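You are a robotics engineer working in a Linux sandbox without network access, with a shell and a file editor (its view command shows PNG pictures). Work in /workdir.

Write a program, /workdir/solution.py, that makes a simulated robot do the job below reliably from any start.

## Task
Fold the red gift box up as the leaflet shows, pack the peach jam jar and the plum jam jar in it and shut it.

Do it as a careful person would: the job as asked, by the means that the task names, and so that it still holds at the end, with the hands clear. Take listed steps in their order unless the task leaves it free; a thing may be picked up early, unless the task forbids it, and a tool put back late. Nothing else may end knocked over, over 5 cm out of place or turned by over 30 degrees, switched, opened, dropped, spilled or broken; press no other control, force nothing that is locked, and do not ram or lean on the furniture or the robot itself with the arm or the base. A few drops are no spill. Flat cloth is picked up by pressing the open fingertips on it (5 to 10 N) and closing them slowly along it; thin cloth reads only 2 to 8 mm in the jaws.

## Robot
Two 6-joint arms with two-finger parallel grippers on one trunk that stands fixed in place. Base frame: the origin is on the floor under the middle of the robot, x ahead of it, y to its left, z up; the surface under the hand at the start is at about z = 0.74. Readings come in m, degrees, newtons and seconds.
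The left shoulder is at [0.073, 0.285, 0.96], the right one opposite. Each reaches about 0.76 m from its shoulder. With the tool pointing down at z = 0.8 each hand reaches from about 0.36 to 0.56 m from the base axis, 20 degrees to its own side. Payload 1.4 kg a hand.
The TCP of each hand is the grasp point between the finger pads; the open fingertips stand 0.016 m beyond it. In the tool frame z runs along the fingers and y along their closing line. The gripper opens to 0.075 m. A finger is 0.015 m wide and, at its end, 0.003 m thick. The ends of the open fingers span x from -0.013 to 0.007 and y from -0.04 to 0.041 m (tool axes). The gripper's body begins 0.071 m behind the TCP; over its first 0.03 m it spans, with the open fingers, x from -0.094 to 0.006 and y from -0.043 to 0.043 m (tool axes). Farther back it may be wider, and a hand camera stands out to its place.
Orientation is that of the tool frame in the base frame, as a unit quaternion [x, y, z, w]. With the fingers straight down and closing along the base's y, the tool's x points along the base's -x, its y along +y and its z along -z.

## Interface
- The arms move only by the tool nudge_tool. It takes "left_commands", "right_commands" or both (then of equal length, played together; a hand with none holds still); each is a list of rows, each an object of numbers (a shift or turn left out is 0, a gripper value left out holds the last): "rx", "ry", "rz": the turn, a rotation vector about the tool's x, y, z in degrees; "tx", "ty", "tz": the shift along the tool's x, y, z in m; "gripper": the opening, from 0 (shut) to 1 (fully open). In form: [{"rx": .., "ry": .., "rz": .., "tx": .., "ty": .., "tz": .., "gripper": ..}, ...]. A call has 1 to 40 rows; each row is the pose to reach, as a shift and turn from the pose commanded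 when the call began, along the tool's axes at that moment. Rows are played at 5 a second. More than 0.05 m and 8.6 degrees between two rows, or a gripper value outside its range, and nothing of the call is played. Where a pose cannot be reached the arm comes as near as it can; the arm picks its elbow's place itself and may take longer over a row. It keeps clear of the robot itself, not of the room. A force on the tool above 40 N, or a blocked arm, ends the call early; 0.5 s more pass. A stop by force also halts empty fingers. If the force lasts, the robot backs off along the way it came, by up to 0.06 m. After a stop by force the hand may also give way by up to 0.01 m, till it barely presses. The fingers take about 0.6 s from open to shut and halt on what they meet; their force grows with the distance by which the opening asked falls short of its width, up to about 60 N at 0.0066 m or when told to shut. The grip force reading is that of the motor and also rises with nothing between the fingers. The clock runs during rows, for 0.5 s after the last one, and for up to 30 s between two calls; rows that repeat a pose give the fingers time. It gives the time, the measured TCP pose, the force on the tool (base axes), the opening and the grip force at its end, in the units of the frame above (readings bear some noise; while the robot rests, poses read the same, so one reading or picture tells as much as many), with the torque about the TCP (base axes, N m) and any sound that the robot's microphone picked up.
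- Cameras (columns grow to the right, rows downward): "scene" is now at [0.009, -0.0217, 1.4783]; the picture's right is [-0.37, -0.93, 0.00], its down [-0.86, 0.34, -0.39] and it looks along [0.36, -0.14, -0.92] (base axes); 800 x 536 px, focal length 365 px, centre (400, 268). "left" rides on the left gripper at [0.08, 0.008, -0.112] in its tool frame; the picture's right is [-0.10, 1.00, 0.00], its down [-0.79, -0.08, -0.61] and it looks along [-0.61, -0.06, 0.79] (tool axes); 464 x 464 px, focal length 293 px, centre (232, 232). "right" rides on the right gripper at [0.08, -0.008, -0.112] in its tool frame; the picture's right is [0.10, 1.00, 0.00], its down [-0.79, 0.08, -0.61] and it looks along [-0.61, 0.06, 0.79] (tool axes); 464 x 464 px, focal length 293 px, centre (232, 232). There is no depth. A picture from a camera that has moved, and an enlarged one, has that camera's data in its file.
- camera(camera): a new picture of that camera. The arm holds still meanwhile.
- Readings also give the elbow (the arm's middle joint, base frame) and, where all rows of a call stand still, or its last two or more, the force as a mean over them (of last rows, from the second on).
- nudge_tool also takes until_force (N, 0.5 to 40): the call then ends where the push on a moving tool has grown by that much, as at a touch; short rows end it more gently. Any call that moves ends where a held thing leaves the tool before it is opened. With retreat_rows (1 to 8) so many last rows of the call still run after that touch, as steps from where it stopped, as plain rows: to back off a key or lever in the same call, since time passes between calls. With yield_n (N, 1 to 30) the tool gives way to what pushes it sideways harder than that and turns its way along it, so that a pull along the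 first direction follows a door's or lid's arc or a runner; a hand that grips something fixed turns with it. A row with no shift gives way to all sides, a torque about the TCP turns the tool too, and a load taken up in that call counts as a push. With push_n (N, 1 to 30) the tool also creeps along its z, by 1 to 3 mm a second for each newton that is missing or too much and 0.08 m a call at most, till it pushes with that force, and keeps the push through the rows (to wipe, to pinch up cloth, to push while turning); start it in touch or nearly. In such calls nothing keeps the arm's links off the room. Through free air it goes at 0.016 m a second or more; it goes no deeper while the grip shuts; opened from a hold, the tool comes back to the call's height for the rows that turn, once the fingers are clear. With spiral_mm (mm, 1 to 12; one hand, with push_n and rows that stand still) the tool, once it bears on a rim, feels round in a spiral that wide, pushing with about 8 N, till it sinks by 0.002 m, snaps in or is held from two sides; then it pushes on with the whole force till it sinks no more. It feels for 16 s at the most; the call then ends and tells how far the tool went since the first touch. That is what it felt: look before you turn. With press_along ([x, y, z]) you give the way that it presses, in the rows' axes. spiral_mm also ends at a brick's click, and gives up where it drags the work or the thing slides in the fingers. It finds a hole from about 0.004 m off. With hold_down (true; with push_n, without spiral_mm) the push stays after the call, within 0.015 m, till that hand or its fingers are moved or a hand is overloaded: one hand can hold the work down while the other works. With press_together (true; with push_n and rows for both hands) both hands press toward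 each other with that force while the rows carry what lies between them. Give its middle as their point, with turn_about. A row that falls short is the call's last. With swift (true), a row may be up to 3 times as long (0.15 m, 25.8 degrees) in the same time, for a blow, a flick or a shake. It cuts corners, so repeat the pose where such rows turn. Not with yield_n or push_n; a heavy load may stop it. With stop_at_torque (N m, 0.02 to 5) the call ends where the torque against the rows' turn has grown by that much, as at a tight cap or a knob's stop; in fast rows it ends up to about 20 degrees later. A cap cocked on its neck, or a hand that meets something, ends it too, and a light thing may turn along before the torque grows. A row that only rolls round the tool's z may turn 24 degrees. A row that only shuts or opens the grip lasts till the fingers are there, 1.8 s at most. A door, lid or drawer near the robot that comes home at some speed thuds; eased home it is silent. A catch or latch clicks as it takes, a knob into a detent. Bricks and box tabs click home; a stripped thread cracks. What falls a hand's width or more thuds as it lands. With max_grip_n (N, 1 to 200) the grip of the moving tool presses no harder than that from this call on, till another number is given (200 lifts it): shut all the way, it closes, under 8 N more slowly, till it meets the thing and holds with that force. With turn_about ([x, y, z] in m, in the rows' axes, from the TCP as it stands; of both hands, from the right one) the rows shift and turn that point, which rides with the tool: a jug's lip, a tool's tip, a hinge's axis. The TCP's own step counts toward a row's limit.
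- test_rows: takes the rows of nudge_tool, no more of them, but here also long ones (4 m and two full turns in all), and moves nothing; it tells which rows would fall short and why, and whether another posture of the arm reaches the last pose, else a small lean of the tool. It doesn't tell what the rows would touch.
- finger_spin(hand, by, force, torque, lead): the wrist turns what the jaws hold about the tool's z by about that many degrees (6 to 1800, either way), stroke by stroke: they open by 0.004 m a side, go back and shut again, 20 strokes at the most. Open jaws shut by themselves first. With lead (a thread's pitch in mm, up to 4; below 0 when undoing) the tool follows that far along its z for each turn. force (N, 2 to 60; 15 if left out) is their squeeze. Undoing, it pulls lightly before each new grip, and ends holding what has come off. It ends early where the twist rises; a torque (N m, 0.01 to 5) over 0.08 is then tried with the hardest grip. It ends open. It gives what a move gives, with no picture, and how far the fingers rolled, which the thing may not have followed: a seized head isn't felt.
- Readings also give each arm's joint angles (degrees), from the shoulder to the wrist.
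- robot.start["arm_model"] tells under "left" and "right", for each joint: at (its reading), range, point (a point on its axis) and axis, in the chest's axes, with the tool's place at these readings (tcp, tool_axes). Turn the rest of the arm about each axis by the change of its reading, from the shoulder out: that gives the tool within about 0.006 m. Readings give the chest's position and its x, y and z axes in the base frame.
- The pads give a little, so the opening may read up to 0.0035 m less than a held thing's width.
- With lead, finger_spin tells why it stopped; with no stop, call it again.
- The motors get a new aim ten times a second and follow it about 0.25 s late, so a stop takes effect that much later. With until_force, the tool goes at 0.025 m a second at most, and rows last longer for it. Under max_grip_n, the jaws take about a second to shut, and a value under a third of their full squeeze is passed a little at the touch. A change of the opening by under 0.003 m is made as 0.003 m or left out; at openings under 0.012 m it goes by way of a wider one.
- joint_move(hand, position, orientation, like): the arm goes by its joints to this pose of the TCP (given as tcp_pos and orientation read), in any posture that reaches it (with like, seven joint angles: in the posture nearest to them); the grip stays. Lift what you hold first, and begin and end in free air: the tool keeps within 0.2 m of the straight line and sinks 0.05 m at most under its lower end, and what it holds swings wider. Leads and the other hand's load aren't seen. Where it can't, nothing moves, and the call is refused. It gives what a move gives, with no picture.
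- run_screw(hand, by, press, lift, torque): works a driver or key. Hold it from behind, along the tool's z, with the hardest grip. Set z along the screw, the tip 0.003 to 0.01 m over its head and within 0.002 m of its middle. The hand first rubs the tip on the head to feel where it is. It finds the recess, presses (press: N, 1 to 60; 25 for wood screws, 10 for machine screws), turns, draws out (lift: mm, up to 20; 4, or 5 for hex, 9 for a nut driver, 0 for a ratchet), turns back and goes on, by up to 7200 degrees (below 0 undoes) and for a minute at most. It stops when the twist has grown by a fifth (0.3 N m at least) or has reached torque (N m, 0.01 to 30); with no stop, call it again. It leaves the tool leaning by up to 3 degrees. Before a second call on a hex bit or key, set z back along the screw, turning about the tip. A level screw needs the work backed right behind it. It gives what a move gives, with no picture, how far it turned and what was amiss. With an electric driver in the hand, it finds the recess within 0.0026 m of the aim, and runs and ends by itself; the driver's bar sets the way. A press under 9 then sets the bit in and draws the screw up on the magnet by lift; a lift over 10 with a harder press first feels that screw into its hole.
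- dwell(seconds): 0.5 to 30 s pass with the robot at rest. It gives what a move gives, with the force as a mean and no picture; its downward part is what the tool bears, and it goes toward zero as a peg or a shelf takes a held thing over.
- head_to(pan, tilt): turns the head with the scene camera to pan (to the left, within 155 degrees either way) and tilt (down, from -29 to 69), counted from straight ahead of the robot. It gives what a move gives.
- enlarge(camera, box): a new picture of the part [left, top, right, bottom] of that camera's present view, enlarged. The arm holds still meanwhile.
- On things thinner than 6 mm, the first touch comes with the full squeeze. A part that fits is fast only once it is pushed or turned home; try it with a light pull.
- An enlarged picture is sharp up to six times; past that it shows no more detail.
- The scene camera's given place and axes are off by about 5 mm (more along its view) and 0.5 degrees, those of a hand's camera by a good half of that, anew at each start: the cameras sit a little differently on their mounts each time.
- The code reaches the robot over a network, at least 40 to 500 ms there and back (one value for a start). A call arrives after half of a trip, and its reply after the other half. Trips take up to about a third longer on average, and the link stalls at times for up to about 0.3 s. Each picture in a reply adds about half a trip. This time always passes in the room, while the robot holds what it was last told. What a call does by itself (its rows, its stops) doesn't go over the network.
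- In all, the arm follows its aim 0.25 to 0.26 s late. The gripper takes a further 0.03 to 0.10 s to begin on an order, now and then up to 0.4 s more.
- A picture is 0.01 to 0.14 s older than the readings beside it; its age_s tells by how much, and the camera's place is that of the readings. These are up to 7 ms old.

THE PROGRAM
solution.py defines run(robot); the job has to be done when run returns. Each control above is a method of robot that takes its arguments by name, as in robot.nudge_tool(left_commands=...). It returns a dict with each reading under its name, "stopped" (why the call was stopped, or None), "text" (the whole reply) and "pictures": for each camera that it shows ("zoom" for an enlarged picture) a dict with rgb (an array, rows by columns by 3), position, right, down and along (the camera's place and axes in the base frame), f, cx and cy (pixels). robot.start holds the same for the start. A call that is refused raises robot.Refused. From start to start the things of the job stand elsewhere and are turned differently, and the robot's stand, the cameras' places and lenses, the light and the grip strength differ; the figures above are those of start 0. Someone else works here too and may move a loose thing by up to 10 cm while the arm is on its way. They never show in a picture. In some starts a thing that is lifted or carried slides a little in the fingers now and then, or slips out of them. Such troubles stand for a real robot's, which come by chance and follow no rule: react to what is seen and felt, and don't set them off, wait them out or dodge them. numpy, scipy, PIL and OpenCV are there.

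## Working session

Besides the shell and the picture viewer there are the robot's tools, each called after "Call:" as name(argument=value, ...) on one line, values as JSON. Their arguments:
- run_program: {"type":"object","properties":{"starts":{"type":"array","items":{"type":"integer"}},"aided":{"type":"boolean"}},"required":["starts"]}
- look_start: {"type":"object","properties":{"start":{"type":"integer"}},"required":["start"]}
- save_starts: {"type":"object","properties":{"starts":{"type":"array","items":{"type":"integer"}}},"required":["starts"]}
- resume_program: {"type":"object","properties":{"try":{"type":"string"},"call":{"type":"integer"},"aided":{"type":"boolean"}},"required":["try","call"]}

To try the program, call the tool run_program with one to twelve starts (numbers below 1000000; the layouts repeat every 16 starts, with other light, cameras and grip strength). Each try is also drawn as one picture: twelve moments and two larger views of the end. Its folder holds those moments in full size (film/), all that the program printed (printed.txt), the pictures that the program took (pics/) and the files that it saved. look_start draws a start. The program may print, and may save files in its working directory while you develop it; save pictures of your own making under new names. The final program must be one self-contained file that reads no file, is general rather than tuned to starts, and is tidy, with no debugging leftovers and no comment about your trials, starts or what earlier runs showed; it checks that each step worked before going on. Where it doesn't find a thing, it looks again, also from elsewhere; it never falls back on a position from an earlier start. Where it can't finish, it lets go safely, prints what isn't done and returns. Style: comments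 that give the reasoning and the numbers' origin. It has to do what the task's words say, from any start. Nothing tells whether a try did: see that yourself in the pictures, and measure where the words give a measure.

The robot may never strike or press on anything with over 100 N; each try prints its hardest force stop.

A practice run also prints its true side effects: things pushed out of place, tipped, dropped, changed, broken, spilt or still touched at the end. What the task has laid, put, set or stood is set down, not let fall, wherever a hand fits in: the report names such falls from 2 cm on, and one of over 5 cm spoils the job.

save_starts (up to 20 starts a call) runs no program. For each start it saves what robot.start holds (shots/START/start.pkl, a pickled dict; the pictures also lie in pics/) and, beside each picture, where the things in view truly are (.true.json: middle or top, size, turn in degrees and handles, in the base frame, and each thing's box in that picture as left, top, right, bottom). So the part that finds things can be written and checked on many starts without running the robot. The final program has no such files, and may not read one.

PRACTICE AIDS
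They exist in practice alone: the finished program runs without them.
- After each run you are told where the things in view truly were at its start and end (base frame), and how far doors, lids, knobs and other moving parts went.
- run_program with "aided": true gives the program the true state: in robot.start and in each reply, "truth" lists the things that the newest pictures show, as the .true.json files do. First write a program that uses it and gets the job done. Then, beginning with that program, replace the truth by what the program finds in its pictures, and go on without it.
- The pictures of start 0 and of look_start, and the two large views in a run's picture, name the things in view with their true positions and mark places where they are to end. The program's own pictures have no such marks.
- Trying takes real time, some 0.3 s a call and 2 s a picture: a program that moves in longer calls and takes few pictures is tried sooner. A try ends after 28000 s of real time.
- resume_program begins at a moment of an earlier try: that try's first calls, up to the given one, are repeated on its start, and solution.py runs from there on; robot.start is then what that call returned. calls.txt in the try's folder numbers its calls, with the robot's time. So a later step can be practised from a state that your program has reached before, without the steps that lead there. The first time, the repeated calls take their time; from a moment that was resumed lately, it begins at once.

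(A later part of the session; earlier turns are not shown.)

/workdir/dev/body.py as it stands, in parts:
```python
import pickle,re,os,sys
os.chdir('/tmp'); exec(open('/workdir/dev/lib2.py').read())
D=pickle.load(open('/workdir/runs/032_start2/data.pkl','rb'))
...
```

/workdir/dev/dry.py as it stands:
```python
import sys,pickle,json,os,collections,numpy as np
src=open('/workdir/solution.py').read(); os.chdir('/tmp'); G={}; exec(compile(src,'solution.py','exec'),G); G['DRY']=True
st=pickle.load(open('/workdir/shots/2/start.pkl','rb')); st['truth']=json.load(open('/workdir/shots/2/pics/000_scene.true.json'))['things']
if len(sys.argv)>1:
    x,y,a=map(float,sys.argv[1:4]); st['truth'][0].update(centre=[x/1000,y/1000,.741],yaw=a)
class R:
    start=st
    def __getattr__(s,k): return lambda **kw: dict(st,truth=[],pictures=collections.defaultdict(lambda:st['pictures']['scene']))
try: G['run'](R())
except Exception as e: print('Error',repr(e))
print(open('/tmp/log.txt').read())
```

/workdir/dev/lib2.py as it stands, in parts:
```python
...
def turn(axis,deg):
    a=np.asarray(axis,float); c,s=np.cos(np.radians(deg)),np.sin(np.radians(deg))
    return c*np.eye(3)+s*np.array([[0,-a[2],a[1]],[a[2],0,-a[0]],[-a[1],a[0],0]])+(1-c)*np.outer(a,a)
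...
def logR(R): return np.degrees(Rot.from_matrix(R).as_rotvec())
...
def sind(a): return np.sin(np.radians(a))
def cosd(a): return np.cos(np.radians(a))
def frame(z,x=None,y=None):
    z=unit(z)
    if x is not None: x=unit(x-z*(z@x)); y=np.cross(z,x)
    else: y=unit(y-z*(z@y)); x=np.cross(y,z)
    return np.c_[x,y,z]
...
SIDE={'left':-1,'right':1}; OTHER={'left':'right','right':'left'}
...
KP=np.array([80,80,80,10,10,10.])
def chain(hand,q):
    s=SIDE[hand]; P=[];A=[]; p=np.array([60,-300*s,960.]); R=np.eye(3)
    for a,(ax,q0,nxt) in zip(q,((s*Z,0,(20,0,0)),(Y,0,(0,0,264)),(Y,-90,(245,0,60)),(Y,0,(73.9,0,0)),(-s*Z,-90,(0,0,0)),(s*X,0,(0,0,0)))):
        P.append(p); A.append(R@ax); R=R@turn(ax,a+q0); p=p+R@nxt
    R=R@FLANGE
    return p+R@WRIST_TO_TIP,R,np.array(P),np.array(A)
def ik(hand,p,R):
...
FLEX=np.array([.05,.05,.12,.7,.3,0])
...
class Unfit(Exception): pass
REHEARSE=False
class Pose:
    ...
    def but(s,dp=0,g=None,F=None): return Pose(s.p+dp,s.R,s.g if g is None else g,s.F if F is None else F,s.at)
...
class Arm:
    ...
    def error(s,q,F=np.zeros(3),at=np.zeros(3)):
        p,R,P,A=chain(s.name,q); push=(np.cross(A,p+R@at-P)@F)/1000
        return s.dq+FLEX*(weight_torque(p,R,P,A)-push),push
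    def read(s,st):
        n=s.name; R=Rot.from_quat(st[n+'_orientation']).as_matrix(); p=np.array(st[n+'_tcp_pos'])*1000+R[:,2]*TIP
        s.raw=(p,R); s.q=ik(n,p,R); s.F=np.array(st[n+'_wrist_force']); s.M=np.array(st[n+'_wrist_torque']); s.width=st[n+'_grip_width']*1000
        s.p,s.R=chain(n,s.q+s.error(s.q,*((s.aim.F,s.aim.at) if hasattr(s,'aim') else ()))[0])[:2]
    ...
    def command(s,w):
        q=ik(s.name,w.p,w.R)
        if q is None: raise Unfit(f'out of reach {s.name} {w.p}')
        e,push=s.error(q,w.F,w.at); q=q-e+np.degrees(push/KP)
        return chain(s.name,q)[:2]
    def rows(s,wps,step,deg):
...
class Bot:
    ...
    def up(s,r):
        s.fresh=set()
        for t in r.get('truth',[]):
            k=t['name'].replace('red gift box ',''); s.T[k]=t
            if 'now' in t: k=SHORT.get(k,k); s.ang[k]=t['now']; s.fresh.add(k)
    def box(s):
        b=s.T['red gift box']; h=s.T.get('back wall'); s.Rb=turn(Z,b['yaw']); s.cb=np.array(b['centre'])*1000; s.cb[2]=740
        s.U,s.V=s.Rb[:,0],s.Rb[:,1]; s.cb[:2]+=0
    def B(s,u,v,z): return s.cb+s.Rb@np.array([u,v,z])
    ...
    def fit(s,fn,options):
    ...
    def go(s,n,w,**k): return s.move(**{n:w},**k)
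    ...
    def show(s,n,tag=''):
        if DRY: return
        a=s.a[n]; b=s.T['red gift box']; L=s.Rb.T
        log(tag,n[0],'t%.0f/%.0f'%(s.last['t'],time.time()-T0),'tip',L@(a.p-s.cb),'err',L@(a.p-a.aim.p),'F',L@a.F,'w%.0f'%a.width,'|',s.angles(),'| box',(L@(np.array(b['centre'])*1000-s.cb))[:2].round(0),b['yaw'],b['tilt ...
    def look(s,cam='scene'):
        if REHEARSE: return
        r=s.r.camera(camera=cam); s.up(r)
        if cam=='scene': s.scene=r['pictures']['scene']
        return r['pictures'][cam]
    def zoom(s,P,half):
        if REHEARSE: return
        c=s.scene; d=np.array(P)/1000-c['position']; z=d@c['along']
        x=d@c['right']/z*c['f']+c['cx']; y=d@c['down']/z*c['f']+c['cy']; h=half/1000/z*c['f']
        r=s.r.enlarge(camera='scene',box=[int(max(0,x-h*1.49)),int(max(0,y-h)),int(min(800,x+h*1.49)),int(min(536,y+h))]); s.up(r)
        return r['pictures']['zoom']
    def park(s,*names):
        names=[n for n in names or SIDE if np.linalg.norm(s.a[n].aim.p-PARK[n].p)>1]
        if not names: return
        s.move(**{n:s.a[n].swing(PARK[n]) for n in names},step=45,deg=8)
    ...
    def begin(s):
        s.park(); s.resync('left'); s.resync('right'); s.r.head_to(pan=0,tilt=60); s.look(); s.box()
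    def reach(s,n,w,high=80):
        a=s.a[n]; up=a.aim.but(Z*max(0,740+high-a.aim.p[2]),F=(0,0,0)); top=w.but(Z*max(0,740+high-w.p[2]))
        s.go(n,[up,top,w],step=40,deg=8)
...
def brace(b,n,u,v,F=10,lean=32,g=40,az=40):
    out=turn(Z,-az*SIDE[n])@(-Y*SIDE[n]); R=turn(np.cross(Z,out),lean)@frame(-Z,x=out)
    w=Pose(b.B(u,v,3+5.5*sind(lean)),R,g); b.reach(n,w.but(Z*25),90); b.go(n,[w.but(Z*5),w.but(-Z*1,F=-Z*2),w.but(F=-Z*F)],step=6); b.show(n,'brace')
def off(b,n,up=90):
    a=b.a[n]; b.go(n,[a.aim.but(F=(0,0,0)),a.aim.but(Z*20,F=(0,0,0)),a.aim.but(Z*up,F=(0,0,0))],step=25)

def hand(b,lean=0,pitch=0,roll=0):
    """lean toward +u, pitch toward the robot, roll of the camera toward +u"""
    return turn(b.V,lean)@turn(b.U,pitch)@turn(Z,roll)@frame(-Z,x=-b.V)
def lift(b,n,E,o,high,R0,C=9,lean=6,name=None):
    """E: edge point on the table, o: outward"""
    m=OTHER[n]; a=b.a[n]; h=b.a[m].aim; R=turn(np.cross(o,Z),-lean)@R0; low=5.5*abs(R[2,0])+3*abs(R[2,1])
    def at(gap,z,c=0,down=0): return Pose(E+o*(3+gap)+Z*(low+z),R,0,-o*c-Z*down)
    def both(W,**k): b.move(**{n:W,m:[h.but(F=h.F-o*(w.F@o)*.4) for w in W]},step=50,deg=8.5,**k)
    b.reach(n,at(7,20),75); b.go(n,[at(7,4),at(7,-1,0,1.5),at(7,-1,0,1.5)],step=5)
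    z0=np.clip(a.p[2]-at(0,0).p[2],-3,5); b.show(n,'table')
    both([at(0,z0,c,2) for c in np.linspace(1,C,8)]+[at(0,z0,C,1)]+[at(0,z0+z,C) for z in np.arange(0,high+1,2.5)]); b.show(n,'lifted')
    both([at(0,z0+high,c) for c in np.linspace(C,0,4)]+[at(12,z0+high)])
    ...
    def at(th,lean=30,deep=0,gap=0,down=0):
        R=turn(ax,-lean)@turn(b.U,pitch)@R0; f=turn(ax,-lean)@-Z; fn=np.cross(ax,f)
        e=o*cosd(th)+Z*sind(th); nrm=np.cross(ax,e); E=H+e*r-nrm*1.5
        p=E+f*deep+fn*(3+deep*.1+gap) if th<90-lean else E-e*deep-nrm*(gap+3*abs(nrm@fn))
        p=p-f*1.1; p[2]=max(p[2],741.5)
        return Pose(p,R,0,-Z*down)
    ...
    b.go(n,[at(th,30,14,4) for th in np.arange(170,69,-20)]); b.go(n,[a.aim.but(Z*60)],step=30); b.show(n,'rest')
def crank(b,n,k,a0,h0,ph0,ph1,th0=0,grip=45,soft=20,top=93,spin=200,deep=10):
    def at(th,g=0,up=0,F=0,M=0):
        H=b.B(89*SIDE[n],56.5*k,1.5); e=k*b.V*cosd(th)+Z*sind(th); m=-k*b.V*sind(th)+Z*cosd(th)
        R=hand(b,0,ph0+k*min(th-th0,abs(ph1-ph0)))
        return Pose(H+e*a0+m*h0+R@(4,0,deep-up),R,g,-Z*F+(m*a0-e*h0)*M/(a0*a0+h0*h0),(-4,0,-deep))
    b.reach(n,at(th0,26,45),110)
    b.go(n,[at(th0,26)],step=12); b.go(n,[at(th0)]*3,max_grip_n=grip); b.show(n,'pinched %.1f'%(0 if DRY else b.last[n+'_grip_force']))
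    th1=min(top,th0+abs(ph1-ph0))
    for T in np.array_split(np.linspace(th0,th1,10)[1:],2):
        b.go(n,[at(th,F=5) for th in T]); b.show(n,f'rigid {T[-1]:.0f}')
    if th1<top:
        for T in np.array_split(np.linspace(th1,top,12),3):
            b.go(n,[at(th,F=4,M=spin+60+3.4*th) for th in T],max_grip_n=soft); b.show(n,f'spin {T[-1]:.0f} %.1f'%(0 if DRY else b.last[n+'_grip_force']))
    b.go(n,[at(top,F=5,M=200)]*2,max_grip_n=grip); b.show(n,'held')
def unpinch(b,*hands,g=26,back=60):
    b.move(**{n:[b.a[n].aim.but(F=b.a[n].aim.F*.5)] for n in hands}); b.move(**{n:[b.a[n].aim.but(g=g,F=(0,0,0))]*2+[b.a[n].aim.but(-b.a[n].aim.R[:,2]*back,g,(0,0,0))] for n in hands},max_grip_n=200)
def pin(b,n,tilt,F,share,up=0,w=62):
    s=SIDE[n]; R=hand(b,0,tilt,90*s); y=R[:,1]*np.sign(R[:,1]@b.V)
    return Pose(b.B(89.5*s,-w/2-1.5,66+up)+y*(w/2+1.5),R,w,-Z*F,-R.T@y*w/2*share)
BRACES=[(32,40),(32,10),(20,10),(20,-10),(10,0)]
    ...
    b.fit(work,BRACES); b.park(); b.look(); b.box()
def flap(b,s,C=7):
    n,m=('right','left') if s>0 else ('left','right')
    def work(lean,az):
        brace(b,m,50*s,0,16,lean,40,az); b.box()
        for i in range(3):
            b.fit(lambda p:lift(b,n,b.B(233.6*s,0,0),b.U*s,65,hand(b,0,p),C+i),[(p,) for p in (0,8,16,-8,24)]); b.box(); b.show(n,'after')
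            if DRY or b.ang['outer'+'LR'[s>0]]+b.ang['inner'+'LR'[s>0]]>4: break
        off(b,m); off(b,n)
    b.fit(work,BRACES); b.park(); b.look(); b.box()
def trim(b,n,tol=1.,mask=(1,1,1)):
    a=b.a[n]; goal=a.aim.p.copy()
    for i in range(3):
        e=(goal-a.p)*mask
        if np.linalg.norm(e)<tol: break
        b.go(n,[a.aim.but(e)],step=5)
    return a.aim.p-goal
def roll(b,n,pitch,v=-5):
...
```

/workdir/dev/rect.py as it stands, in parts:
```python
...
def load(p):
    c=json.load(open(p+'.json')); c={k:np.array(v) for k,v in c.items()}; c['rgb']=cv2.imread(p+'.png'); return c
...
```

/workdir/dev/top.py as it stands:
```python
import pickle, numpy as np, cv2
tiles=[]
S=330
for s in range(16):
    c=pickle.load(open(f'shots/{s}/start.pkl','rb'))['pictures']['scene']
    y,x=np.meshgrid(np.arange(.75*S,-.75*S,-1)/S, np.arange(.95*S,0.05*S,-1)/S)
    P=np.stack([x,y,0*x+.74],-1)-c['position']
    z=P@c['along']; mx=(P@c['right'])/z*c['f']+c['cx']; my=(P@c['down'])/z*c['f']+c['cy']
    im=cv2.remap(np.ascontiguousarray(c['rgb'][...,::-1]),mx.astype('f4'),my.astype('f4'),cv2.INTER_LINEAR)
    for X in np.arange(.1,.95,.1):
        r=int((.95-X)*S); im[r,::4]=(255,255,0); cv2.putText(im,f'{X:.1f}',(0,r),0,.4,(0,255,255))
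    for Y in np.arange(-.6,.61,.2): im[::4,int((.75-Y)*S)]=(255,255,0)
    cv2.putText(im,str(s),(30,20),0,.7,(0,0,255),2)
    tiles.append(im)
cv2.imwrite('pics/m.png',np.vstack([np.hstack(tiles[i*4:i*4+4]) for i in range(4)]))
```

```bash
cd /workdir; python3 dev/top.py; python3 - <<'E'
import json
for s in range(16):
    T=json.load(open(f'shots/{s}/pics/000_scene.true.json'))['things']
    print(s,[(t['name'][:5],[round(1000*x) for x in t['centre'][:2]],t.get('yaw') if t['name']=='red gift box' else '') for t in T if t['name'] in('red gift box','peach jam jar','plum jam jar') or 'leaf' in t['name']])
E
```

```text
0 [('red g', [279, -140], -121.0), ('peach', [415, 109], ''), ('plum ', [267, -421], '')]
1 [('red g', [523, -170], 17.0), ('peach', [410, 271], ''), ('plum ', [542, -447], '')]
2 [('red g', [408, -59], -94.0), ('peach', [488, 273], ''), ('plum ', [243, -339], '')]
3 [('red g', [315, 26], -61.0), ('peach', [432, 442], ''), ('plum ', [406, -322], '')]
4 [('red g', [453, 66], -12.0), ('peach', [511, 417], ''), ('plum ', [439, -266], '')]
5 [('red g', [429, -60], -59.0), ('peach', [455, 321], ''), ('plum ', [441, -363], '')]
6 [('red g', [369, 94], -157.0), ('peach', [314, 370], ''), ('plum ', [344, -392], '')]
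7 [('red g', [398, -94], 178.0), ('peach', [338, 173], ''), ('plum ', [260, -433], '')]
8 [('red g', [434, 86], 155.0), ('peach', [303, 280], ''), ('plum ', [407, -349], '')]
9 [('red g', [267, 16], -110.0), ('peach', [463, 341], ''), ('plum ', [272, -270], '')]
10 [('red g', [473, 114], 180.0), ('peach', [351, 377], ''), ('plum ', [421, -369], '')]
11 [('red g', [411, 88], -87.0), ('peach', [526, 279], ''), ('plum ', [279, -309], '')]
12 [('red g', [420, -73], -27.0), ('peach', [351, 188], ''), ('plum ', [456, -318], '')]
13 [('red g', [393, 63], -83.0), ('peach', [379, 373], ''), ('plum ', [475, -242], '')]
14 [('red g', [374, 66], 176.0), ('peach', [348, 435], ''), ('plum ', [409, -286], '')]
15 [('red g', [385, -63], -7.0), ('peach', [396, 323], ''), ('plum ', [282, -354], '')]
```

View /workdir/pics/m.png

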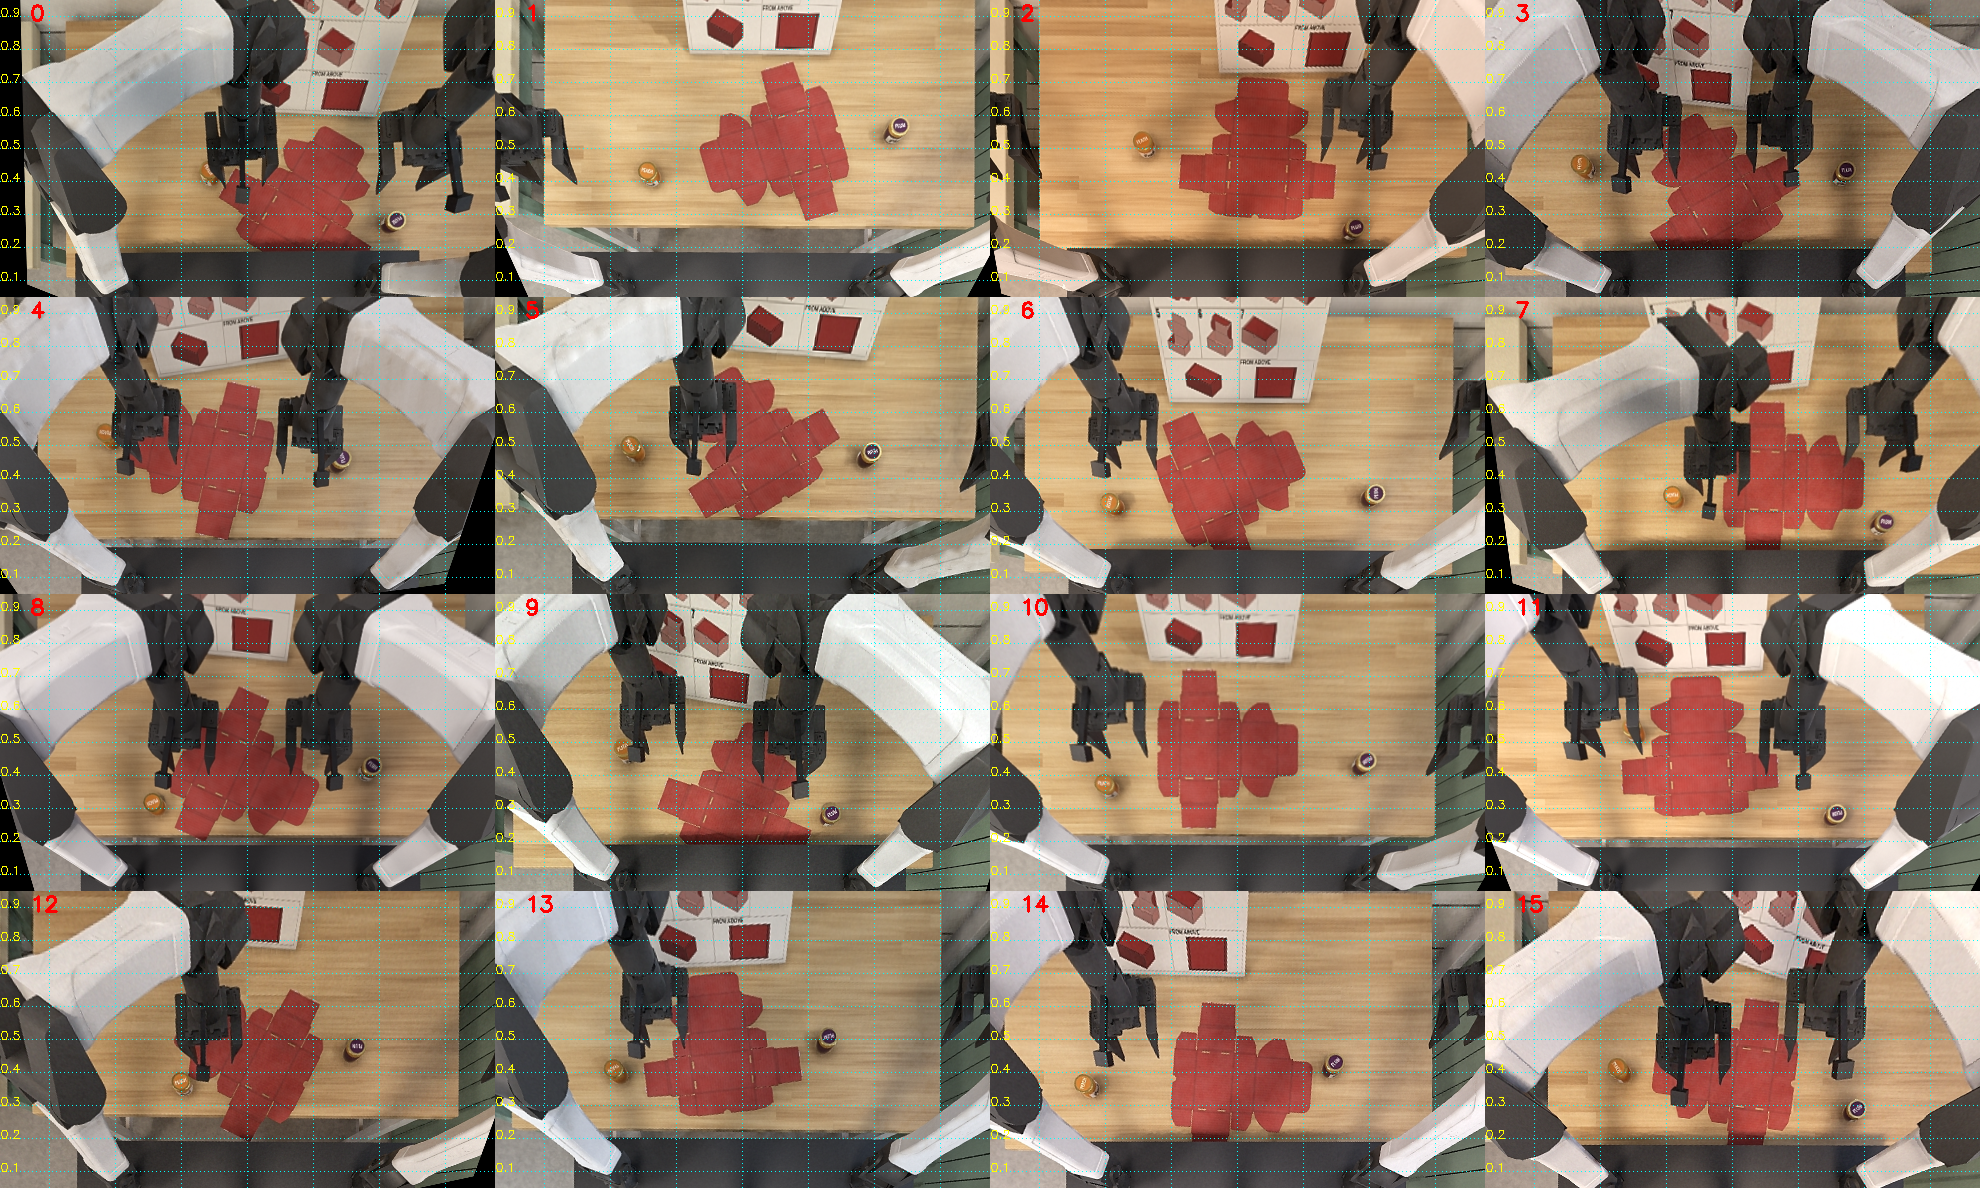

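```bash
cd /workdir
python3 - <<'E'
s=open('dev/lib2.py').read()
i=s.index('def crank('); j=s.index('def unpinch(')
s=s[:i]+'''def on_ear(b,n,k,th,a0,h0,pitch,g=0,up=0,F=0):
    H=b.B(89*SIDE[n],56.5*k,1.5); e=k*b.V*cosd(th)+Z*sind(th); m=-k*b.V*sind(th)+Z*cosd(th); R=hand(b,0,pitch)
    return Pose(H+e*a0+m*h0-R[:,2]*up,R,g,-Z*F)
def crank(b,n,k,th0,th1,p0,a0=40,h0=32,shift=0,handover=False):
    b.reach(n,on_ear(b,n,k,th0,a0,h0,p0,28,50),135)
    b.go(n,[on_ear(b,n,k,th0,a0,h0,p0,28)],step=12); b.go(n,[on_ear(b,n,k,th0,a0,h0,p0)]*3,max_grip_n=50); b.show(n,'pinched %.1f'%(0 if DRY else b.last[n+'_grip_force']))
    if handover: b.go(n,[b.a[n].aim.but(F=-Z*3)]); unpinch(b,OTHER[n]); b.go(OTHER[n],[b.a[OTHER[n]].aim.but(-Y*SIDE[OTHER[n]]*60+Z*30)],step=30)
    b.go(n,[on_ear(b,n,k,th0+(th1-th0)*f,a0,h0,p0+k*(th1-th0)*f,F=6).but(shift*f) for f in np.linspace(0,1,12)]); b.show(n,f'cranked {th1:.0f}')
'''+s[j:]
i=s.index('def pin('); j=s.index('BRACES=')
s=s[:i]+'''def pin(b,n,tilt,F,share,up=0,w=68):
    s=SIDE[n]; R=hand(b,0,tilt,90*s); y=R[:,1]*np.sign(R[:,1]@b.V)
    return Pose(b.B(89.5*s,-w/2-1.5,66+up)+y*(w/2+1.5),R,w,-Z*F,-R.T@y*w/2*share)
'''+s[j:]
i=s.index('def flap('); j=s.index('def trim(')
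s=s[:i]+'''def flap(b,s,C=9):
    n,m=('right','left') if s>0 else ('left','right')
    def work(lean,az):
        brace(b,m,148*s,0,16,lean,30,az); b.box()
        for i in range(3):
            b.fit(lambda p:lift(b,n,b.B(233.6*s,0,0),b.U*s,35,hand(b,0,p),C+i,10),[(p,) for p in (0,8,16,-8,24)]); b.box(); b.show(n,'after')
            if DRY or b.ang['top'+'LR'[s>0]]+b.ang['inner'+'LR'[s>0]]>7: break
        off(b,n); off(b,m)
    b.fit(work,[(38,40),(38,20),(45,20),(45,0)]+BRACES); b.park(); b.look(); b.box()
'''+s[j:]
open('dev/lib2.py','w').write(s)
E
cat > dev/e18.py <<'E'

def run(robot):
    b=Bot(robot); b.begin()
    for s in (1,-1): flap(b,s)
    def wall(k,n,goal,stages):
        th=0
        while th<93:
            sh=np.clip(np.array([goal,0,740])-b.cb,-40,40)*(1,.5,0) if not DRY else 0
            def st(p0,p1):
                crank(b,n,k,th,min(93,th+abs(p1-p0)),p0,shift=sh,handover=th>0); st.end=min(93,th+abs(p1-p0))
            b.fit(st,stages(th)); th=st.end; b.look(); b.box(); n=OTHER[n]
        return OTHER[n]
    n=wall(1,'right',380,lambda th:[(p,48) for p in np.arange(max(-16,th-45),40,6)])
    unpinch(b,n); b.park(); b.look(); b.box(); b.show(n,'back done')
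    n=wall(-1,'left',395,lambda th:sorted([(p,q) for p in range(44,0,-7) for q in (-15,-8,0)],key=lambda o:-min(93-th,o[0]-o[1])))
    b.zoom(b.B(0,0,30),140)
E
cat dev/lib2.py dev/e18.py > solution.py; time python3 dev/dry.py 400 -59 -94 | cut -c1-150; grep -n "camera\|joint_move" runs/037_start2/calls.txt | head -12; grep -n "camera" runs/037_start13/calls.txt | head
```

```text
Error UnboundLocalError("cannot access local variable 'why' where it is not associated with a value")
cal 2 /tmp
FIT (38, 40)
FIT (0,)
FIT (38, 40)
FIT (0,)
   no (np.int64(-16), 48) out of reach right [ 503.8 -155.5  875. ]
   no (np.int64(-10), 48) out of reach right [ 498.7 -155.1  875. ]
   no (np.int64(-4), 48) out of reach right [ 493.5 -154.8  875. ]
FIT (np.int64(2), 48)
   no (np.int64(1), 48) out of reach left [466.5  25.6 875. ]
FIT (np.int64(7), 48)

2:2 4.0 s joint_move
3:3 4.8 s joint_move
5:5 6.1 s camera
18:18 47.1 s camera
31:31 86.1 s camera
44:44 125.2 s camera
57:57 163.2 s camera
75:75 223.4 s camera
93:93 282.3 s camera
5:5 6.9 s camera
18:18 47.2 s camera
31:31 88.7 s camera
44:44 128.2 s camera
57:57 168.5 s camera
75:75 228.6 s camera
93:93 290.4 s camera
real	0m2.018s
user	0m2.038s
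sys	0m0.065s
```

```bash
cd /workdir; sed -i 's/b.reach(n,on_ear(b,n,k,th0,a0,h0,p0,28,50),135)/b.reach(n,on_ear(b,n,k,th0,a0,h0,p0,28,42),85)/' dev/lib2.py; sed -i 's/while th<93:/while th<89:/; s/\[(p,48) for p in np.arange(max(-16,th-45),40,6)\]/[(int(p),50) for p in np.arange(max(-16,th-44),48,4)]/' dev/e18.py; cat dev/lib2.py dev/e18.py > solution.py; time python3 dev/dry.py 400 -59 -94 | cut -c1-150 | grep -v "   no"
```

```text
cal 2 /tmp
FIT (38, 40)
FIT (0,)
FIT (38, 40)
FIT (0,)
FIT (-4, 50)
FIT (10, 50)
FIT (16, -15)
FIT (16, -15)
FIT (37, -15)

real	0m2.750s
user	0m2.883s
sys	0m0.027s
```

```bash
cd /workdir; cat >> dev/e18.py <<'E'
    m=OTHER[n]; b.look(); b.box()
    b.reach(m,pin(b,m,9,0,0,25),125); b.go(m,[pin(b,m,9,0,0,3),pin(b,m,9,2,1,-1),pin(b,m,9,14,1)],step=6); b.show(m,'pin A')
    unpinch(b,n); b.show(m,'pin A alone'); b.go(n,[b.a[n].aim.but(-Y*SIDE[n]*70)]); b.box()
    th=46 if DRY else b.ang['back']
    b.fit(lambda p:crank(b,n,1,th,94,p),[(p,) for p in (2,5,8,12)]); b.zoom(b.B(0,0,40),140)
    b.go(m,[pin(b,m,0,19,0)],deg=2); b.show(m,'pin both')
    unpinch(b,n); b.show(m,'pin alone'); b.zoom(b.B(0,0,40),140)
    for i in range(3): b.up(b.r.dwell(seconds=3)); b.show(m,'dwell')
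E
cat dev/lib2.py dev/e18.py > solution.py; time python3 dev/dry.py 400 -59 -94 | cut -c1-150 | tail -12;  python3 dev/dry.py 385 -20 -83 | cut -c1-150 | grep -v "   no"
```

```text
   no (30, -15) body right [ 298.7 -141.1  825.9] [ 156.  -130.8  897.1] [ 303.  -134.9  828.6]
   no (44, 0) body right [ 288.  -181.7  841.2] [ 137.5 -166.1  890.8] [ 292.8 -175.8  845. ]
   no (30, -8) body right [ 298.7 -141.1  825.9] [ 156.  -130.8  897.1] [ 303.  -134.9  828.6]
   no (23, -15) body right [ 319.7 -142.6  789.5] [ 174.6 -141.1  873.6] [ 306.2 -147.2  779. ]
   no (37, 0) body right [ 291.4 -182.   841.2] [ 147.1 -167.5  906.5] [ 296.7 -176.4  844.5]
   no (23, -8) body right [ 319.7 -142.6  789.5] [ 174.6 -141.1  873.6] [ 306.2 -147.2  779. ]
FIT (16, -15)
   no (44, -15) body left [330.2  35.1 825. ] [173.3  49.6 861.1] [330.2  32.9 823.3]
   no (44, -8) body left [330.2  35.1 825. ] [173.3  49.6 861.1] [330.2  32.9 823.3]
   no (44, 0) body left [330.2  35.1 825. ] [173.3  49.6 861.1] [330.2  32.9 823.3]
FIT (37, -15)

Error Unfit('arms would meet -13')
cal 2 /tmp
FIT (38, 40)
FIT (0,)
FIT (38, 40)
FIT (0,)
FIT (0, 50)
FIT (6, 50)
FIT (2, -15)
FIT (16, -15)
FIT (16, -15)
FIT (44, -15)

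real	0m3.037s
user	0m3.090s
sys	0m0.046s
```

Call:
resume_program(try="037_start2", call=57, aided=true)

```text
start 2: the program crashed; ended at 179 s after 7 calls; force stops 0; side effects: jam box right side is still touched; picture: runs/038_start2/film.png
truly, at the start (base frame, m): red gift box middle [0.408, -0.059, 0.741], turned -94.0 degrees; peach jam jar middle [0.488, 0.273, 0.761], turned -65.0 degrees; red gift box inside top [0.412, -0.059, 0.743], turned -94.0 degrees; plum jam jar middle [0.243, -0.339, 0.761], turned -74.0 degrees; red gift box right front ear middle [0.312, -0.168, 0.741], turned to -0.0 degrees (shut 90.0, open 0.0); red gift box right wall top middle [0.397, -0.223, 0.741], turned to 0.0 degrees (shut 90.0, open 0.0); red gift box right inner wall middle [0.395, -0.26, 0.741], turned to 0.0 degrees (shut 90.0, open 0.0); red gift box right outer wall middle [0.4, -0.186, 0.741], turned to -0.0 degrees (shut 90.0, open 0.0); red gift box right back ear middle [0.489, -0.179, 0.741], turned to 0.0 degrees (shut 90.0, open 0.0); red gift box front wall middle [0.318, -0.053, 0.741], turned to 0.0 degrees (shut 90.0, open 0.0); red gift box back wall middle [0.498, -0.064, 0.741], turned to -0.0 degrees (shut 90.0, open 0.0); red gift box right lid wing middle [0.58, -0.177, 0.741], turned to 0.0 degrees (shut 90.0, open 0.0); red gift box left front ear middle [0.326, 0.062, 0.741], turned to -0.0 degrees (shut 90.0, open 0.0); red gift box lid middle [0.587, -0.07, 0.741], turned to -0.0 degrees (shut 90.0, open 0.0); red gift box left outer wall middle [0.416, 0.069, 0.741], turned to -0.0 degrees (shut 90.0, open 0.0); red gift box left back ear middle [0.504, 0.051, 0.741], turned to 0.0 degrees (shut 90.0, open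 0.0)
truly, at the end (base frame, m): red gift box middle [0.409, -0.059, 0.742], turned -93.0 degrees; peach jam jar middle [0.488, 0.273, 0.761], turned -65.0 degrees; plum jam jar middle [0.243, -0.339, 0.761], turned -74.0 degrees; red gift box right outer wall middle [0.402, -0.187, 0.742], turned to -0.0 degrees (shut 90.0, open 0.0); red gift box right wall top middle [0.4, -0.224, 0.742], turned to 0.2 degrees (shut 90.0, open 0.0); red gift box right inner wall middle [0.398, -0.261, 0.742], turned to -0.0 degrees (shut 90.0, open 0.0); red gift box right front ear middle [0.315, -0.143, 0.767], turned to 92.0 degrees (shut 90.0, open 0.0); red gift box front wall middle [0.319, -0.054, 0.742], turned to 0.0 degrees (shut 90.0, open 0.0); red gift box back wall middle [0.5, -0.065, 0.742], turned to -0.0 degrees (shut 90.0, open 0.0); red gift box right lid wing middle [0.582, -0.177, 0.742], turned to 0.0 degrees (shut 90.0, open 0.0); red gift box lid middle [0.589, -0.07, 0.742], turned to 0.0 degrees (shut 90.0, open 0.0); red gift box left back ear middle [0.504, 0.024, 0.767], turned to 93.0 degrees (shut 90.0, open 0.0); red gift box left outer wall middle [0.417, 0.068, 0.742], turned to 0.0 degrees (shut 90.0, open 0.0); red gift box tuck flap middle [0.674, -0.075, 0.742], turned to -0.0 degrees (shut 90.0, open 0.0); red gift box left wall top middle [0.419, 0.105, 0.742], turned to -0.0 degrees (shut 90.0, open 0.0); red gift box left lid wing middle [0.595, 0.037, 0.742], turned to 0.0 degrees (shut 90.0, open 0.0)
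truly, parts that move: red gift box right front ear turns from 90 (shut) to 0 (open) degrees: -0 at the start, -0 to 172 on the way, 92 at the end; red gift box right wall top turns from 90 (shut) to 0 (open) degrees: 0 at the start, 0 to 0.2 on the way, 0.2 at the end; red gift box right inner wall turns from 90 (shut) to 0 (open) degrees: 0 at the start, 0 to 0 on the way, -0 at the end; red gift box right outer wall turns from 90 (shut) to 0 (open) degrees: -0 at the start, -0 to -0 on the way, -0 at the end; red gift box right back ear turns from 90 (shut) to 0 (open) degrees: 0 at the start, 0 to 172 on the way, 91.7 at the end; red gift box front wall turns from 90 (shut) to 0 (open) degrees: 0 at the start, 0 to 0 on the way, 0 at the end; red gift box back wall turns from 90 (shut) to 0 (open) degrees: -0 at the start, -0 to -0 on the way, -0 at the end; red gift box right lid wing turns from 90 (shut) to 0 (open) degrees: 0 at the start, 0 to 0 on the way, 0 at the end
Traceback (most recent call last):
  File "solution.py", line 288, in run
    for s in (1,-1): flap(b,s)
                     ~~~~^^^^^
  File "solution.py", line 260, in flap
    b.fit(work,[(38,40),(38,20),(45,20),(45,0)]+BRACES); b.park(); b.look(); b.box()
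    ~~~~~^^^^^^^^^^^^^^^^^^^^^^^^^^^^^^^^^^^^^^^^^^^^^^
  File "solution.py", line 154, in fit
    if not why: log('FIT',o); return fn(*o)
                                     ~~^^^^
  File "solution.py", line 255, in work
    brace(b,m,148*s,0,16,lean,30,az); b.box()
    ~~~~~^^^^^^^^^^^^^^^^^^^^^^^^^^^
  File "solution.py", line 202, in brace
    w=Pose(b.B(u,v,3+5.5*sind(lean)),R,g); b.reach(n,w.but(Z*25),90); b.go(n,[w.but(Z*5),w.but(-Z*1,F=-Z*2),w.but(F=-Z*F)],step=6); b.show(n,'brace')
                                                                      ~~~~^^^^^^^^^^^^^^^^^^^^^^^^^^^^^^^^^^^^^^^^^^^^^^^^^^^^^^^^
  File "solution.py", line 157, in go
    def go(s,n,w,**k): return s.move(**{n:w},**k)
                              ~~~~~~^^^^^^^^^^^^^
  File "solution.py", line 141, in move
    if 'until_force' not in kw: raise RuntimeError('stopped')
                                ^^^^^^^^^^^^^^^^^^^^^^^^^^^^^
RuntimeError: stopped
```

```bash
cd /workdir; tail -4 runs/038_start2/log.txt | cut -c1-200; cat > /tmp/t1.py <<'E'
import os,sys; src=open('/workdir/dev/lib2.py').read(); os.chdir('/tmp'); exec(src)
def off_(n,p,lean,az,F):
    out=turn(Z,-az*SIDE[n])@(-Y*SIDE[n]); R=turn(np.cross(Z,out),lean)@frame(-Z,x=out)
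    q=ik(n,np.array(p,float),R); pp,RR,P,A=chain(n,q); push=(np.cross(A,pp-P)@np.array(F,float))/1000; dq=np.degrees(push/KP)+FLEX*push
    p2,R2=chain(n,q+dq)[:2]; print(n,p,lean,az,F,'dq',dq,'dp',(p2-R2[:,2]*16-pp+RR[:,2]*16),np.linalg.norm(p2-R2[:,2]*16-pp+RR[:,2]*16).round(),'ang',np.linalg.norm(logR(RR.T@R2)).round(1))
off_('left',(398,-207,745),38,40,(0,0,-16))
off_('left',(305,82,745),32,10,(0,-3.6,-16))
off_('left',(495,-35,745),32,40,(0,-3.6,-16))
off_('left',(405,-109,745),32,40,(0,-3.6,-16))
off_('right',(412,-9,745),32,40,(0,3.6,-16))
for l,az in ((20,40),(10,40),(0,40),(20,0),(20,-30),(30,-30),(0,0)): off_('left',(398,-150,745),l,az,(0,-3.6,-16))
E
python3 /tmp/t1.py
```

```text
resync left [ 0.3 -0.2  0. ] 164.8
resync right [ 0.4  0.4 -0.1] 165.6
FIT (38, 40)
  TEXT ['stopped in row 33 (left hand): the arm was blocked (hand on something outside); the commanded pose is now the measured one']
left (398, -207, 745) 38 40 (0, 0, -16) dq [ 0.   7.2  4.7 12.6 -0.7 -0. ] dp [ -63.2   94.2 -103.4] 153.0 ang 24.5
left (305, 82, 745) 32 10 (0, -3.6, -16) dq [0.7 3.4 2.  4.1 0.7 0.2] dp [-38.5  24.7 -26. ] 53.0 ang 9.6
left (495, -35, 745) 32 40 (0, -3.6, -16) dq [ 1.2  6.1  3.5  6.6 -1.9  0.6] dp [-71.7  32.9 -73.6] 108.0 ang 16.5
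left (405, -109, 745) 32 40 (0, -3.6, -16) dq [ 1.   5.9  3.3  5.9 -2.5  0.6] dp [-57.6  44.4 -68.9] 100.0 ang 15.3
right (412, -9, 745) 32 40 (0, 3.6, -16) dq [ 1.   5.   2.9  6.5 -2.   0.6] dp [-61.9 -32.3 -51.7] 87.0 ang 14.6
left (398, -150, 745) 20 40 (0, -3.6, -16) dq [ 0.9  6.2  3.2  0.  -2.5  0.6] dp [-38.6  24.9 -70.3] 84.0 ang 9.8Traceback (most recent call last):
  File "/tmp/t1.py", line 11, in <module>
    for l,az in ((20,40),(10,40),(0,40),(20,0),(20,-30),(30,-30),(0,0)): off_('left',(398,-150,745),l,az,(0,-3.6,-16))
                                                                         ~~~~^^^^^^^^^^^^^^^^^^^^^^^^^^^^^^^^^^^^^^^^^
  File "/tmp/t1.py", line 4, in off_
    q=ik(n,np.array(p,float),R); pp,RR,P,A=chain(n,q); push=(np.cross(A,pp-P)@np.array(F,float))/1000; dq=np.degrees(push/KP)+FLEX*push
                                           ~~~~~^^^^^
  File "<string>", line 25, in chain
TypeError: 'NoneType' object is not iterable
```

```bash
cd /workdir
python3 - <<'E'
s=open('dev/lib2.py').read()
s=s.replace("def lift(b,n,E,o,high,R0,C=9,lean=6,name=None):","def lift(b,n,E,o,high,R0,C=9,lean=6,bend=1e9):")
s=s.replace("[at(0,z0+z,C) for z in np.arange(0,high+1,2.5)]","[at(-z*z/2/bend,z0+z,C) for z in np.arange(0,high+1,2.5)]")
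i=s.index('def flap('); j=s.index('def trim(')
s=s[:i]+'''def flap(b,s,C=10):
    n,m=('right','left') if s>0 else ('left','right')
    def work(lean,az):
        brace(b,m,40*s,0,16,lean,40,az); b.box()
        for i in range(3):
            b.fit(lambda p:lift(b,n,b.B(233.6*s,0,0),b.U*s,60,hand(b,0,p),C+i*.5,6,200),[(p,) for p in (0,8,16,-8,24)]); b.box(); b.show(n,'after')
            if DRY or b.ang['top'+'LR'[s>0]]+b.ang['inner'+'LR'[s>0]]>7: break
        off(b,n); off(b,m)
    b.fit(work,[(25,30)]+BRACES); b.park(); b.look(); b.box()
'''+s[j:]
s=s.replace("""        e,push=s.error(q,w.F,w.at); q=q-e+np.degrees(push/KP)""","""        e,push=s.error(q,w.F,w.at); q=q-e+np.degrees(push/KP)
        if REHEARSE and np.abs(np.degrees(push/KP)).max()>9: raise Unfit(f'wrist load {s.name} {w.p} {w.F}')""")
open('dev/lib2.py','w').write(s)
E
cat dev/lib2.py dev/e18.py > solution.py; time python3 dev/dry.py 408 -59 -94 | cut -c1-150 | head -12;  python3 dev/dry.py 385 -20 -90 | cut -c1-150 | grep -v "   no"
```

```text
Error Unfit('nothing fits: out of reach left [405.2 -98.9 830. ]')
cal 2 /tmp
   no (25, 30) nothing fits: wrist load right [ 391.5 -295.   741.5] [ 0.7 10.  -2. ]
   no (32, 40) wrist load left [405.2 -98.9 745.9] [ -0.  -0. -16.]
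   no (32, 10) nothing fits: wrist load right [ 391.5 -295.   741.5] [ 0.7 10.  -2. ]
   no (20, 10) nothing fits: wrist load right [ 391.5 -295.   741.5] [ 0.7 10.  -2. ]
   no (20, -10) nothing fits: wrist load right [ 391.5 -295.   741.5] [ 0.7 10.  -2. ]
   no (10, 0) out of reach left [405.2 -98.9 830. ]

Error Unfit('nothing fits: nothing fits: wrist load right [ 385.  -256.6  741.5] [-0. 10. -2.]')
cal 2 /tmp

real	0m1.683s
user	0m1.857s
sys	0m0.028s
```

```bash
cd /workdir; sed -i 's/np.abs(np.degrees(push\/KP)).max()>9:/np.abs(np.degrees(push\/KP)).max()>10.8:/; s/hand(b,0,p),C+i\*.5,6,200/hand(b,0,p),C,6,200/' dev/lib2.py; cat dev/lib2.py dev/e18.py > solution.py; time python3 dev/dry.py 408 -59 -94 | cut -c1-150 | grep -v "   no";  python3 dev/dry.py 385 -20 -90 | cut -c1-150 | grep -v "   no"
```

```text
Error Unfit('arms would meet -14')
cal 2 /tmp
FIT (25, 30)
FIT (0,)
FIT (25, 30)
FIT (0,)
FIT (0, 50)
FIT (6, 50)
FIT (16, -15)
FIT (23, -15)
FIT (44, -15)

Error Unfit('arms would meet -12')
cal 2 /tmp
FIT (25, 30)
FIT (0,)
FIT (25, 30)
FIT (0,)
FIT (0, 50)
FIT (6, 50)
FIT (2, -15)
FIT (9, -15)
FIT (16, -15)
FIT (30, -15)

real	0m2.684s
user	0m2.856s
sys	0m0.028s
```

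```bash
cd /workdir; sed -i 's/s=SIDE\[n\]; R=hand(b,0,tilt,90\*s); y=/s=SIDE[n]; R=hand(b,12*s,tilt,90*s); y=/' dev/lib2.py; cat dev/lib2.py dev/e18.py > solution.py; time python3 dev/dry.py 408 -59 -94 | cut -c1-150 | grep -v "   no";  python3 dev/dry.py 385 -20 -90 | cut -c1-150 | grep -v "   no"
```

```text
cal 2 /tmp
FIT (25, 30)
FIT (0,)
FIT (25, 30)
FIT (0,)
FIT (0, 50)
FIT (6, 50)
FIT (16, -15)
FIT (23, -15)
FIT (44, -15)
FIT (5,)

cal 2 /tmp
FIT (25, 30)
FIT (0,)
FIT (25, 30)
FIT (0,)
FIT (0, 50)
FIT (6, 50)
FIT (2, -15)
FIT (9, -15)
FIT (16, -15)
FIT (30, -15)
FIT (2,)

real	0m2.727s
user	0m2.891s
sys	0m0.040s
```

Call:
resume_program(try="037_start2", call=57, aided=true)

```text
start 2: the program ran to its end; ended at 348 s after 89 calls; force stops 0; side effects: jam box right front ear is still touched; picture: runs/039_start2/film.png
truly, at the start (base frame, m): red gift box middle [0.408, -0.059, 0.741], turned -94.0 degrees; peach jam jar middle [0.488, 0.273, 0.761], turned -65.0 degrees; red gift box inside top [0.412, -0.059, 0.743], turned -94.0 degrees; plum jam jar middle [0.243, -0.339, 0.761], turned -74.0 degrees; red gift box right front ear middle [0.312, -0.168, 0.741], turned to -0.0 degrees (shut 90.0, open 0.0); red gift box right wall top middle [0.397, -0.223, 0.741], turned to 0.0 degrees (shut 90.0, open 0.0); red gift box right inner wall middle [0.395, -0.26, 0.741], turned to 0.0 degrees (shut 90.0, open 0.0); red gift box right outer wall middle [0.4, -0.186, 0.741], turned to -0.0 degrees (shut 90.0, open 0.0); red gift box right back ear middle [0.489, -0.179, 0.741], turned to 0.0 degrees (shut 90.0, open 0.0); red gift box front wall middle [0.318, -0.053, 0.741], turned to 0.0 degrees (shut 90.0, open 0.0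); red gift box back wall middle [0.498, -0.064, 0.741], turned to -0.0 degrees (shut 90.0, open 0.0); red gift box right lid wing middle [0.58, -0.177, 0.741], turned to 0.0 degrees (shut 90.0, open 0.0); red gift box left front ear middle [0.326, 0.062, 0.741], turned to -0.0 degrees (shut 90.0, open 0.0); red gift box lid middle [0.587, -0.07, 0.741], turned to -0.0 degrees (shut 90.0, open 0.0); red gift box left outer wall middle [0.416, 0.069, 0.741], turned to -0.0 degrees (shut 90.0, open 0.0); red gift box left back ear middle [0.504, 0.051, 0.741], turned to 0.0 degrees (shut 90.0, open 0.0)
truly, at the end (base frame, m): red gift box middle [0.386, -0.056, 0.741], turned -85.0 degrees; peach jam jar middle [0.488, 0.273, 0.761], turned -65.0 degrees; red gift box inside top [0.39, -0.056, 0.743], turned -85.0 degrees; plum jam jar middle [0.243, -0.339, 0.761], turned -74.0 degrees; red gift box left front ear middle [0.317, 0.034, 0.782], turned to 77.2 degrees (shut 90.0, open 0.0); red gift box right front ear middle [0.331, -0.165, 0.779], turned to 56.0 degrees (shut 90.0, open 0.0); red gift box right outer wall middle [0.397, -0.184, 0.742], turned to 0.1 degrees (shut 90.0, open 0.0); red gift box right wall top middle [0.4, -0.221, 0.742], turned to -1.0 degrees (shut 90.0, open 0.0); red gift box left outer wall middle [0.376, 0.071, 0.742], turned to 0.0 degrees (shut 90.0, open 0.0); red gift box right back ear middle [0.459, -0.147, 0.781], turned to 75.2 degrees (shut 90.0, open 0.0); red gift box left wall top middle [0.373, 0.108, 0.742], turned to -0.5 degrees (shut 90.0, open 0.0); red gift box left back ear middle [0.443, 0.039, 0.782], turned to 89.3 degrees (shut 90.0, open 0.0); red gift box right inner wall middle [0.403, -0.254, 0.756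], turned to 25.7 degrees (shut 90.0, open 0.0); red gift box front wall middle [0.307, -0.063, 0.765], turned to 45.3 degrees (shut 90.0, open 0.0); red gift box left inner wall middle [0.37, 0.14, 0.757], turned to 29.0 degrees (shut 90.0, open 0.0); red gift box back wall middle [0.468, -0.05, 0.764], turned to 42.1 degrees (shut 90.0, open 0.0)
truly, parts that move: red gift box right front ear turns from 90 (shut) to 0 (open) degrees: -0 at the start, -0 to 94.2 on the way, 56 at the end; red gift box right wall top turns from 90 (shut) to 0 (open) degrees: 0 at the start, -1.1 to 0 on the way, -1 at the end; red gift box right inner wall turns from 90 (shut) to 0 (open) degrees: 0 at the start, 0 to 26.2 on the way, 25.7 at the end; red gift box right outer wall turns from 90 (shut) to 0 (open) degrees: -0 at the start, -0 to 0.6 on the way, 0.1 at the end; red gift box right back ear turns from 90 (shut) to 0 (open) degrees: 0 at the start, 0 to 91.7 on the way, 75.2 at the end; red gift box front wall turns from 90 (shut) to 0 (open) degrees: 0 at the start, 0 to 85.9 on the way, 45.3 at the end; red gift box back wall turns from 90 (shut) to 0 (open) degrees: -0 at the start, -0 to 92.3 on the way, 42.1 at the end; red gift box right lid wing turns from 90 (shut) to 0 (open) degrees: 0 at the start, -4.8 to 0 on the way, -0.9 at the end
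```

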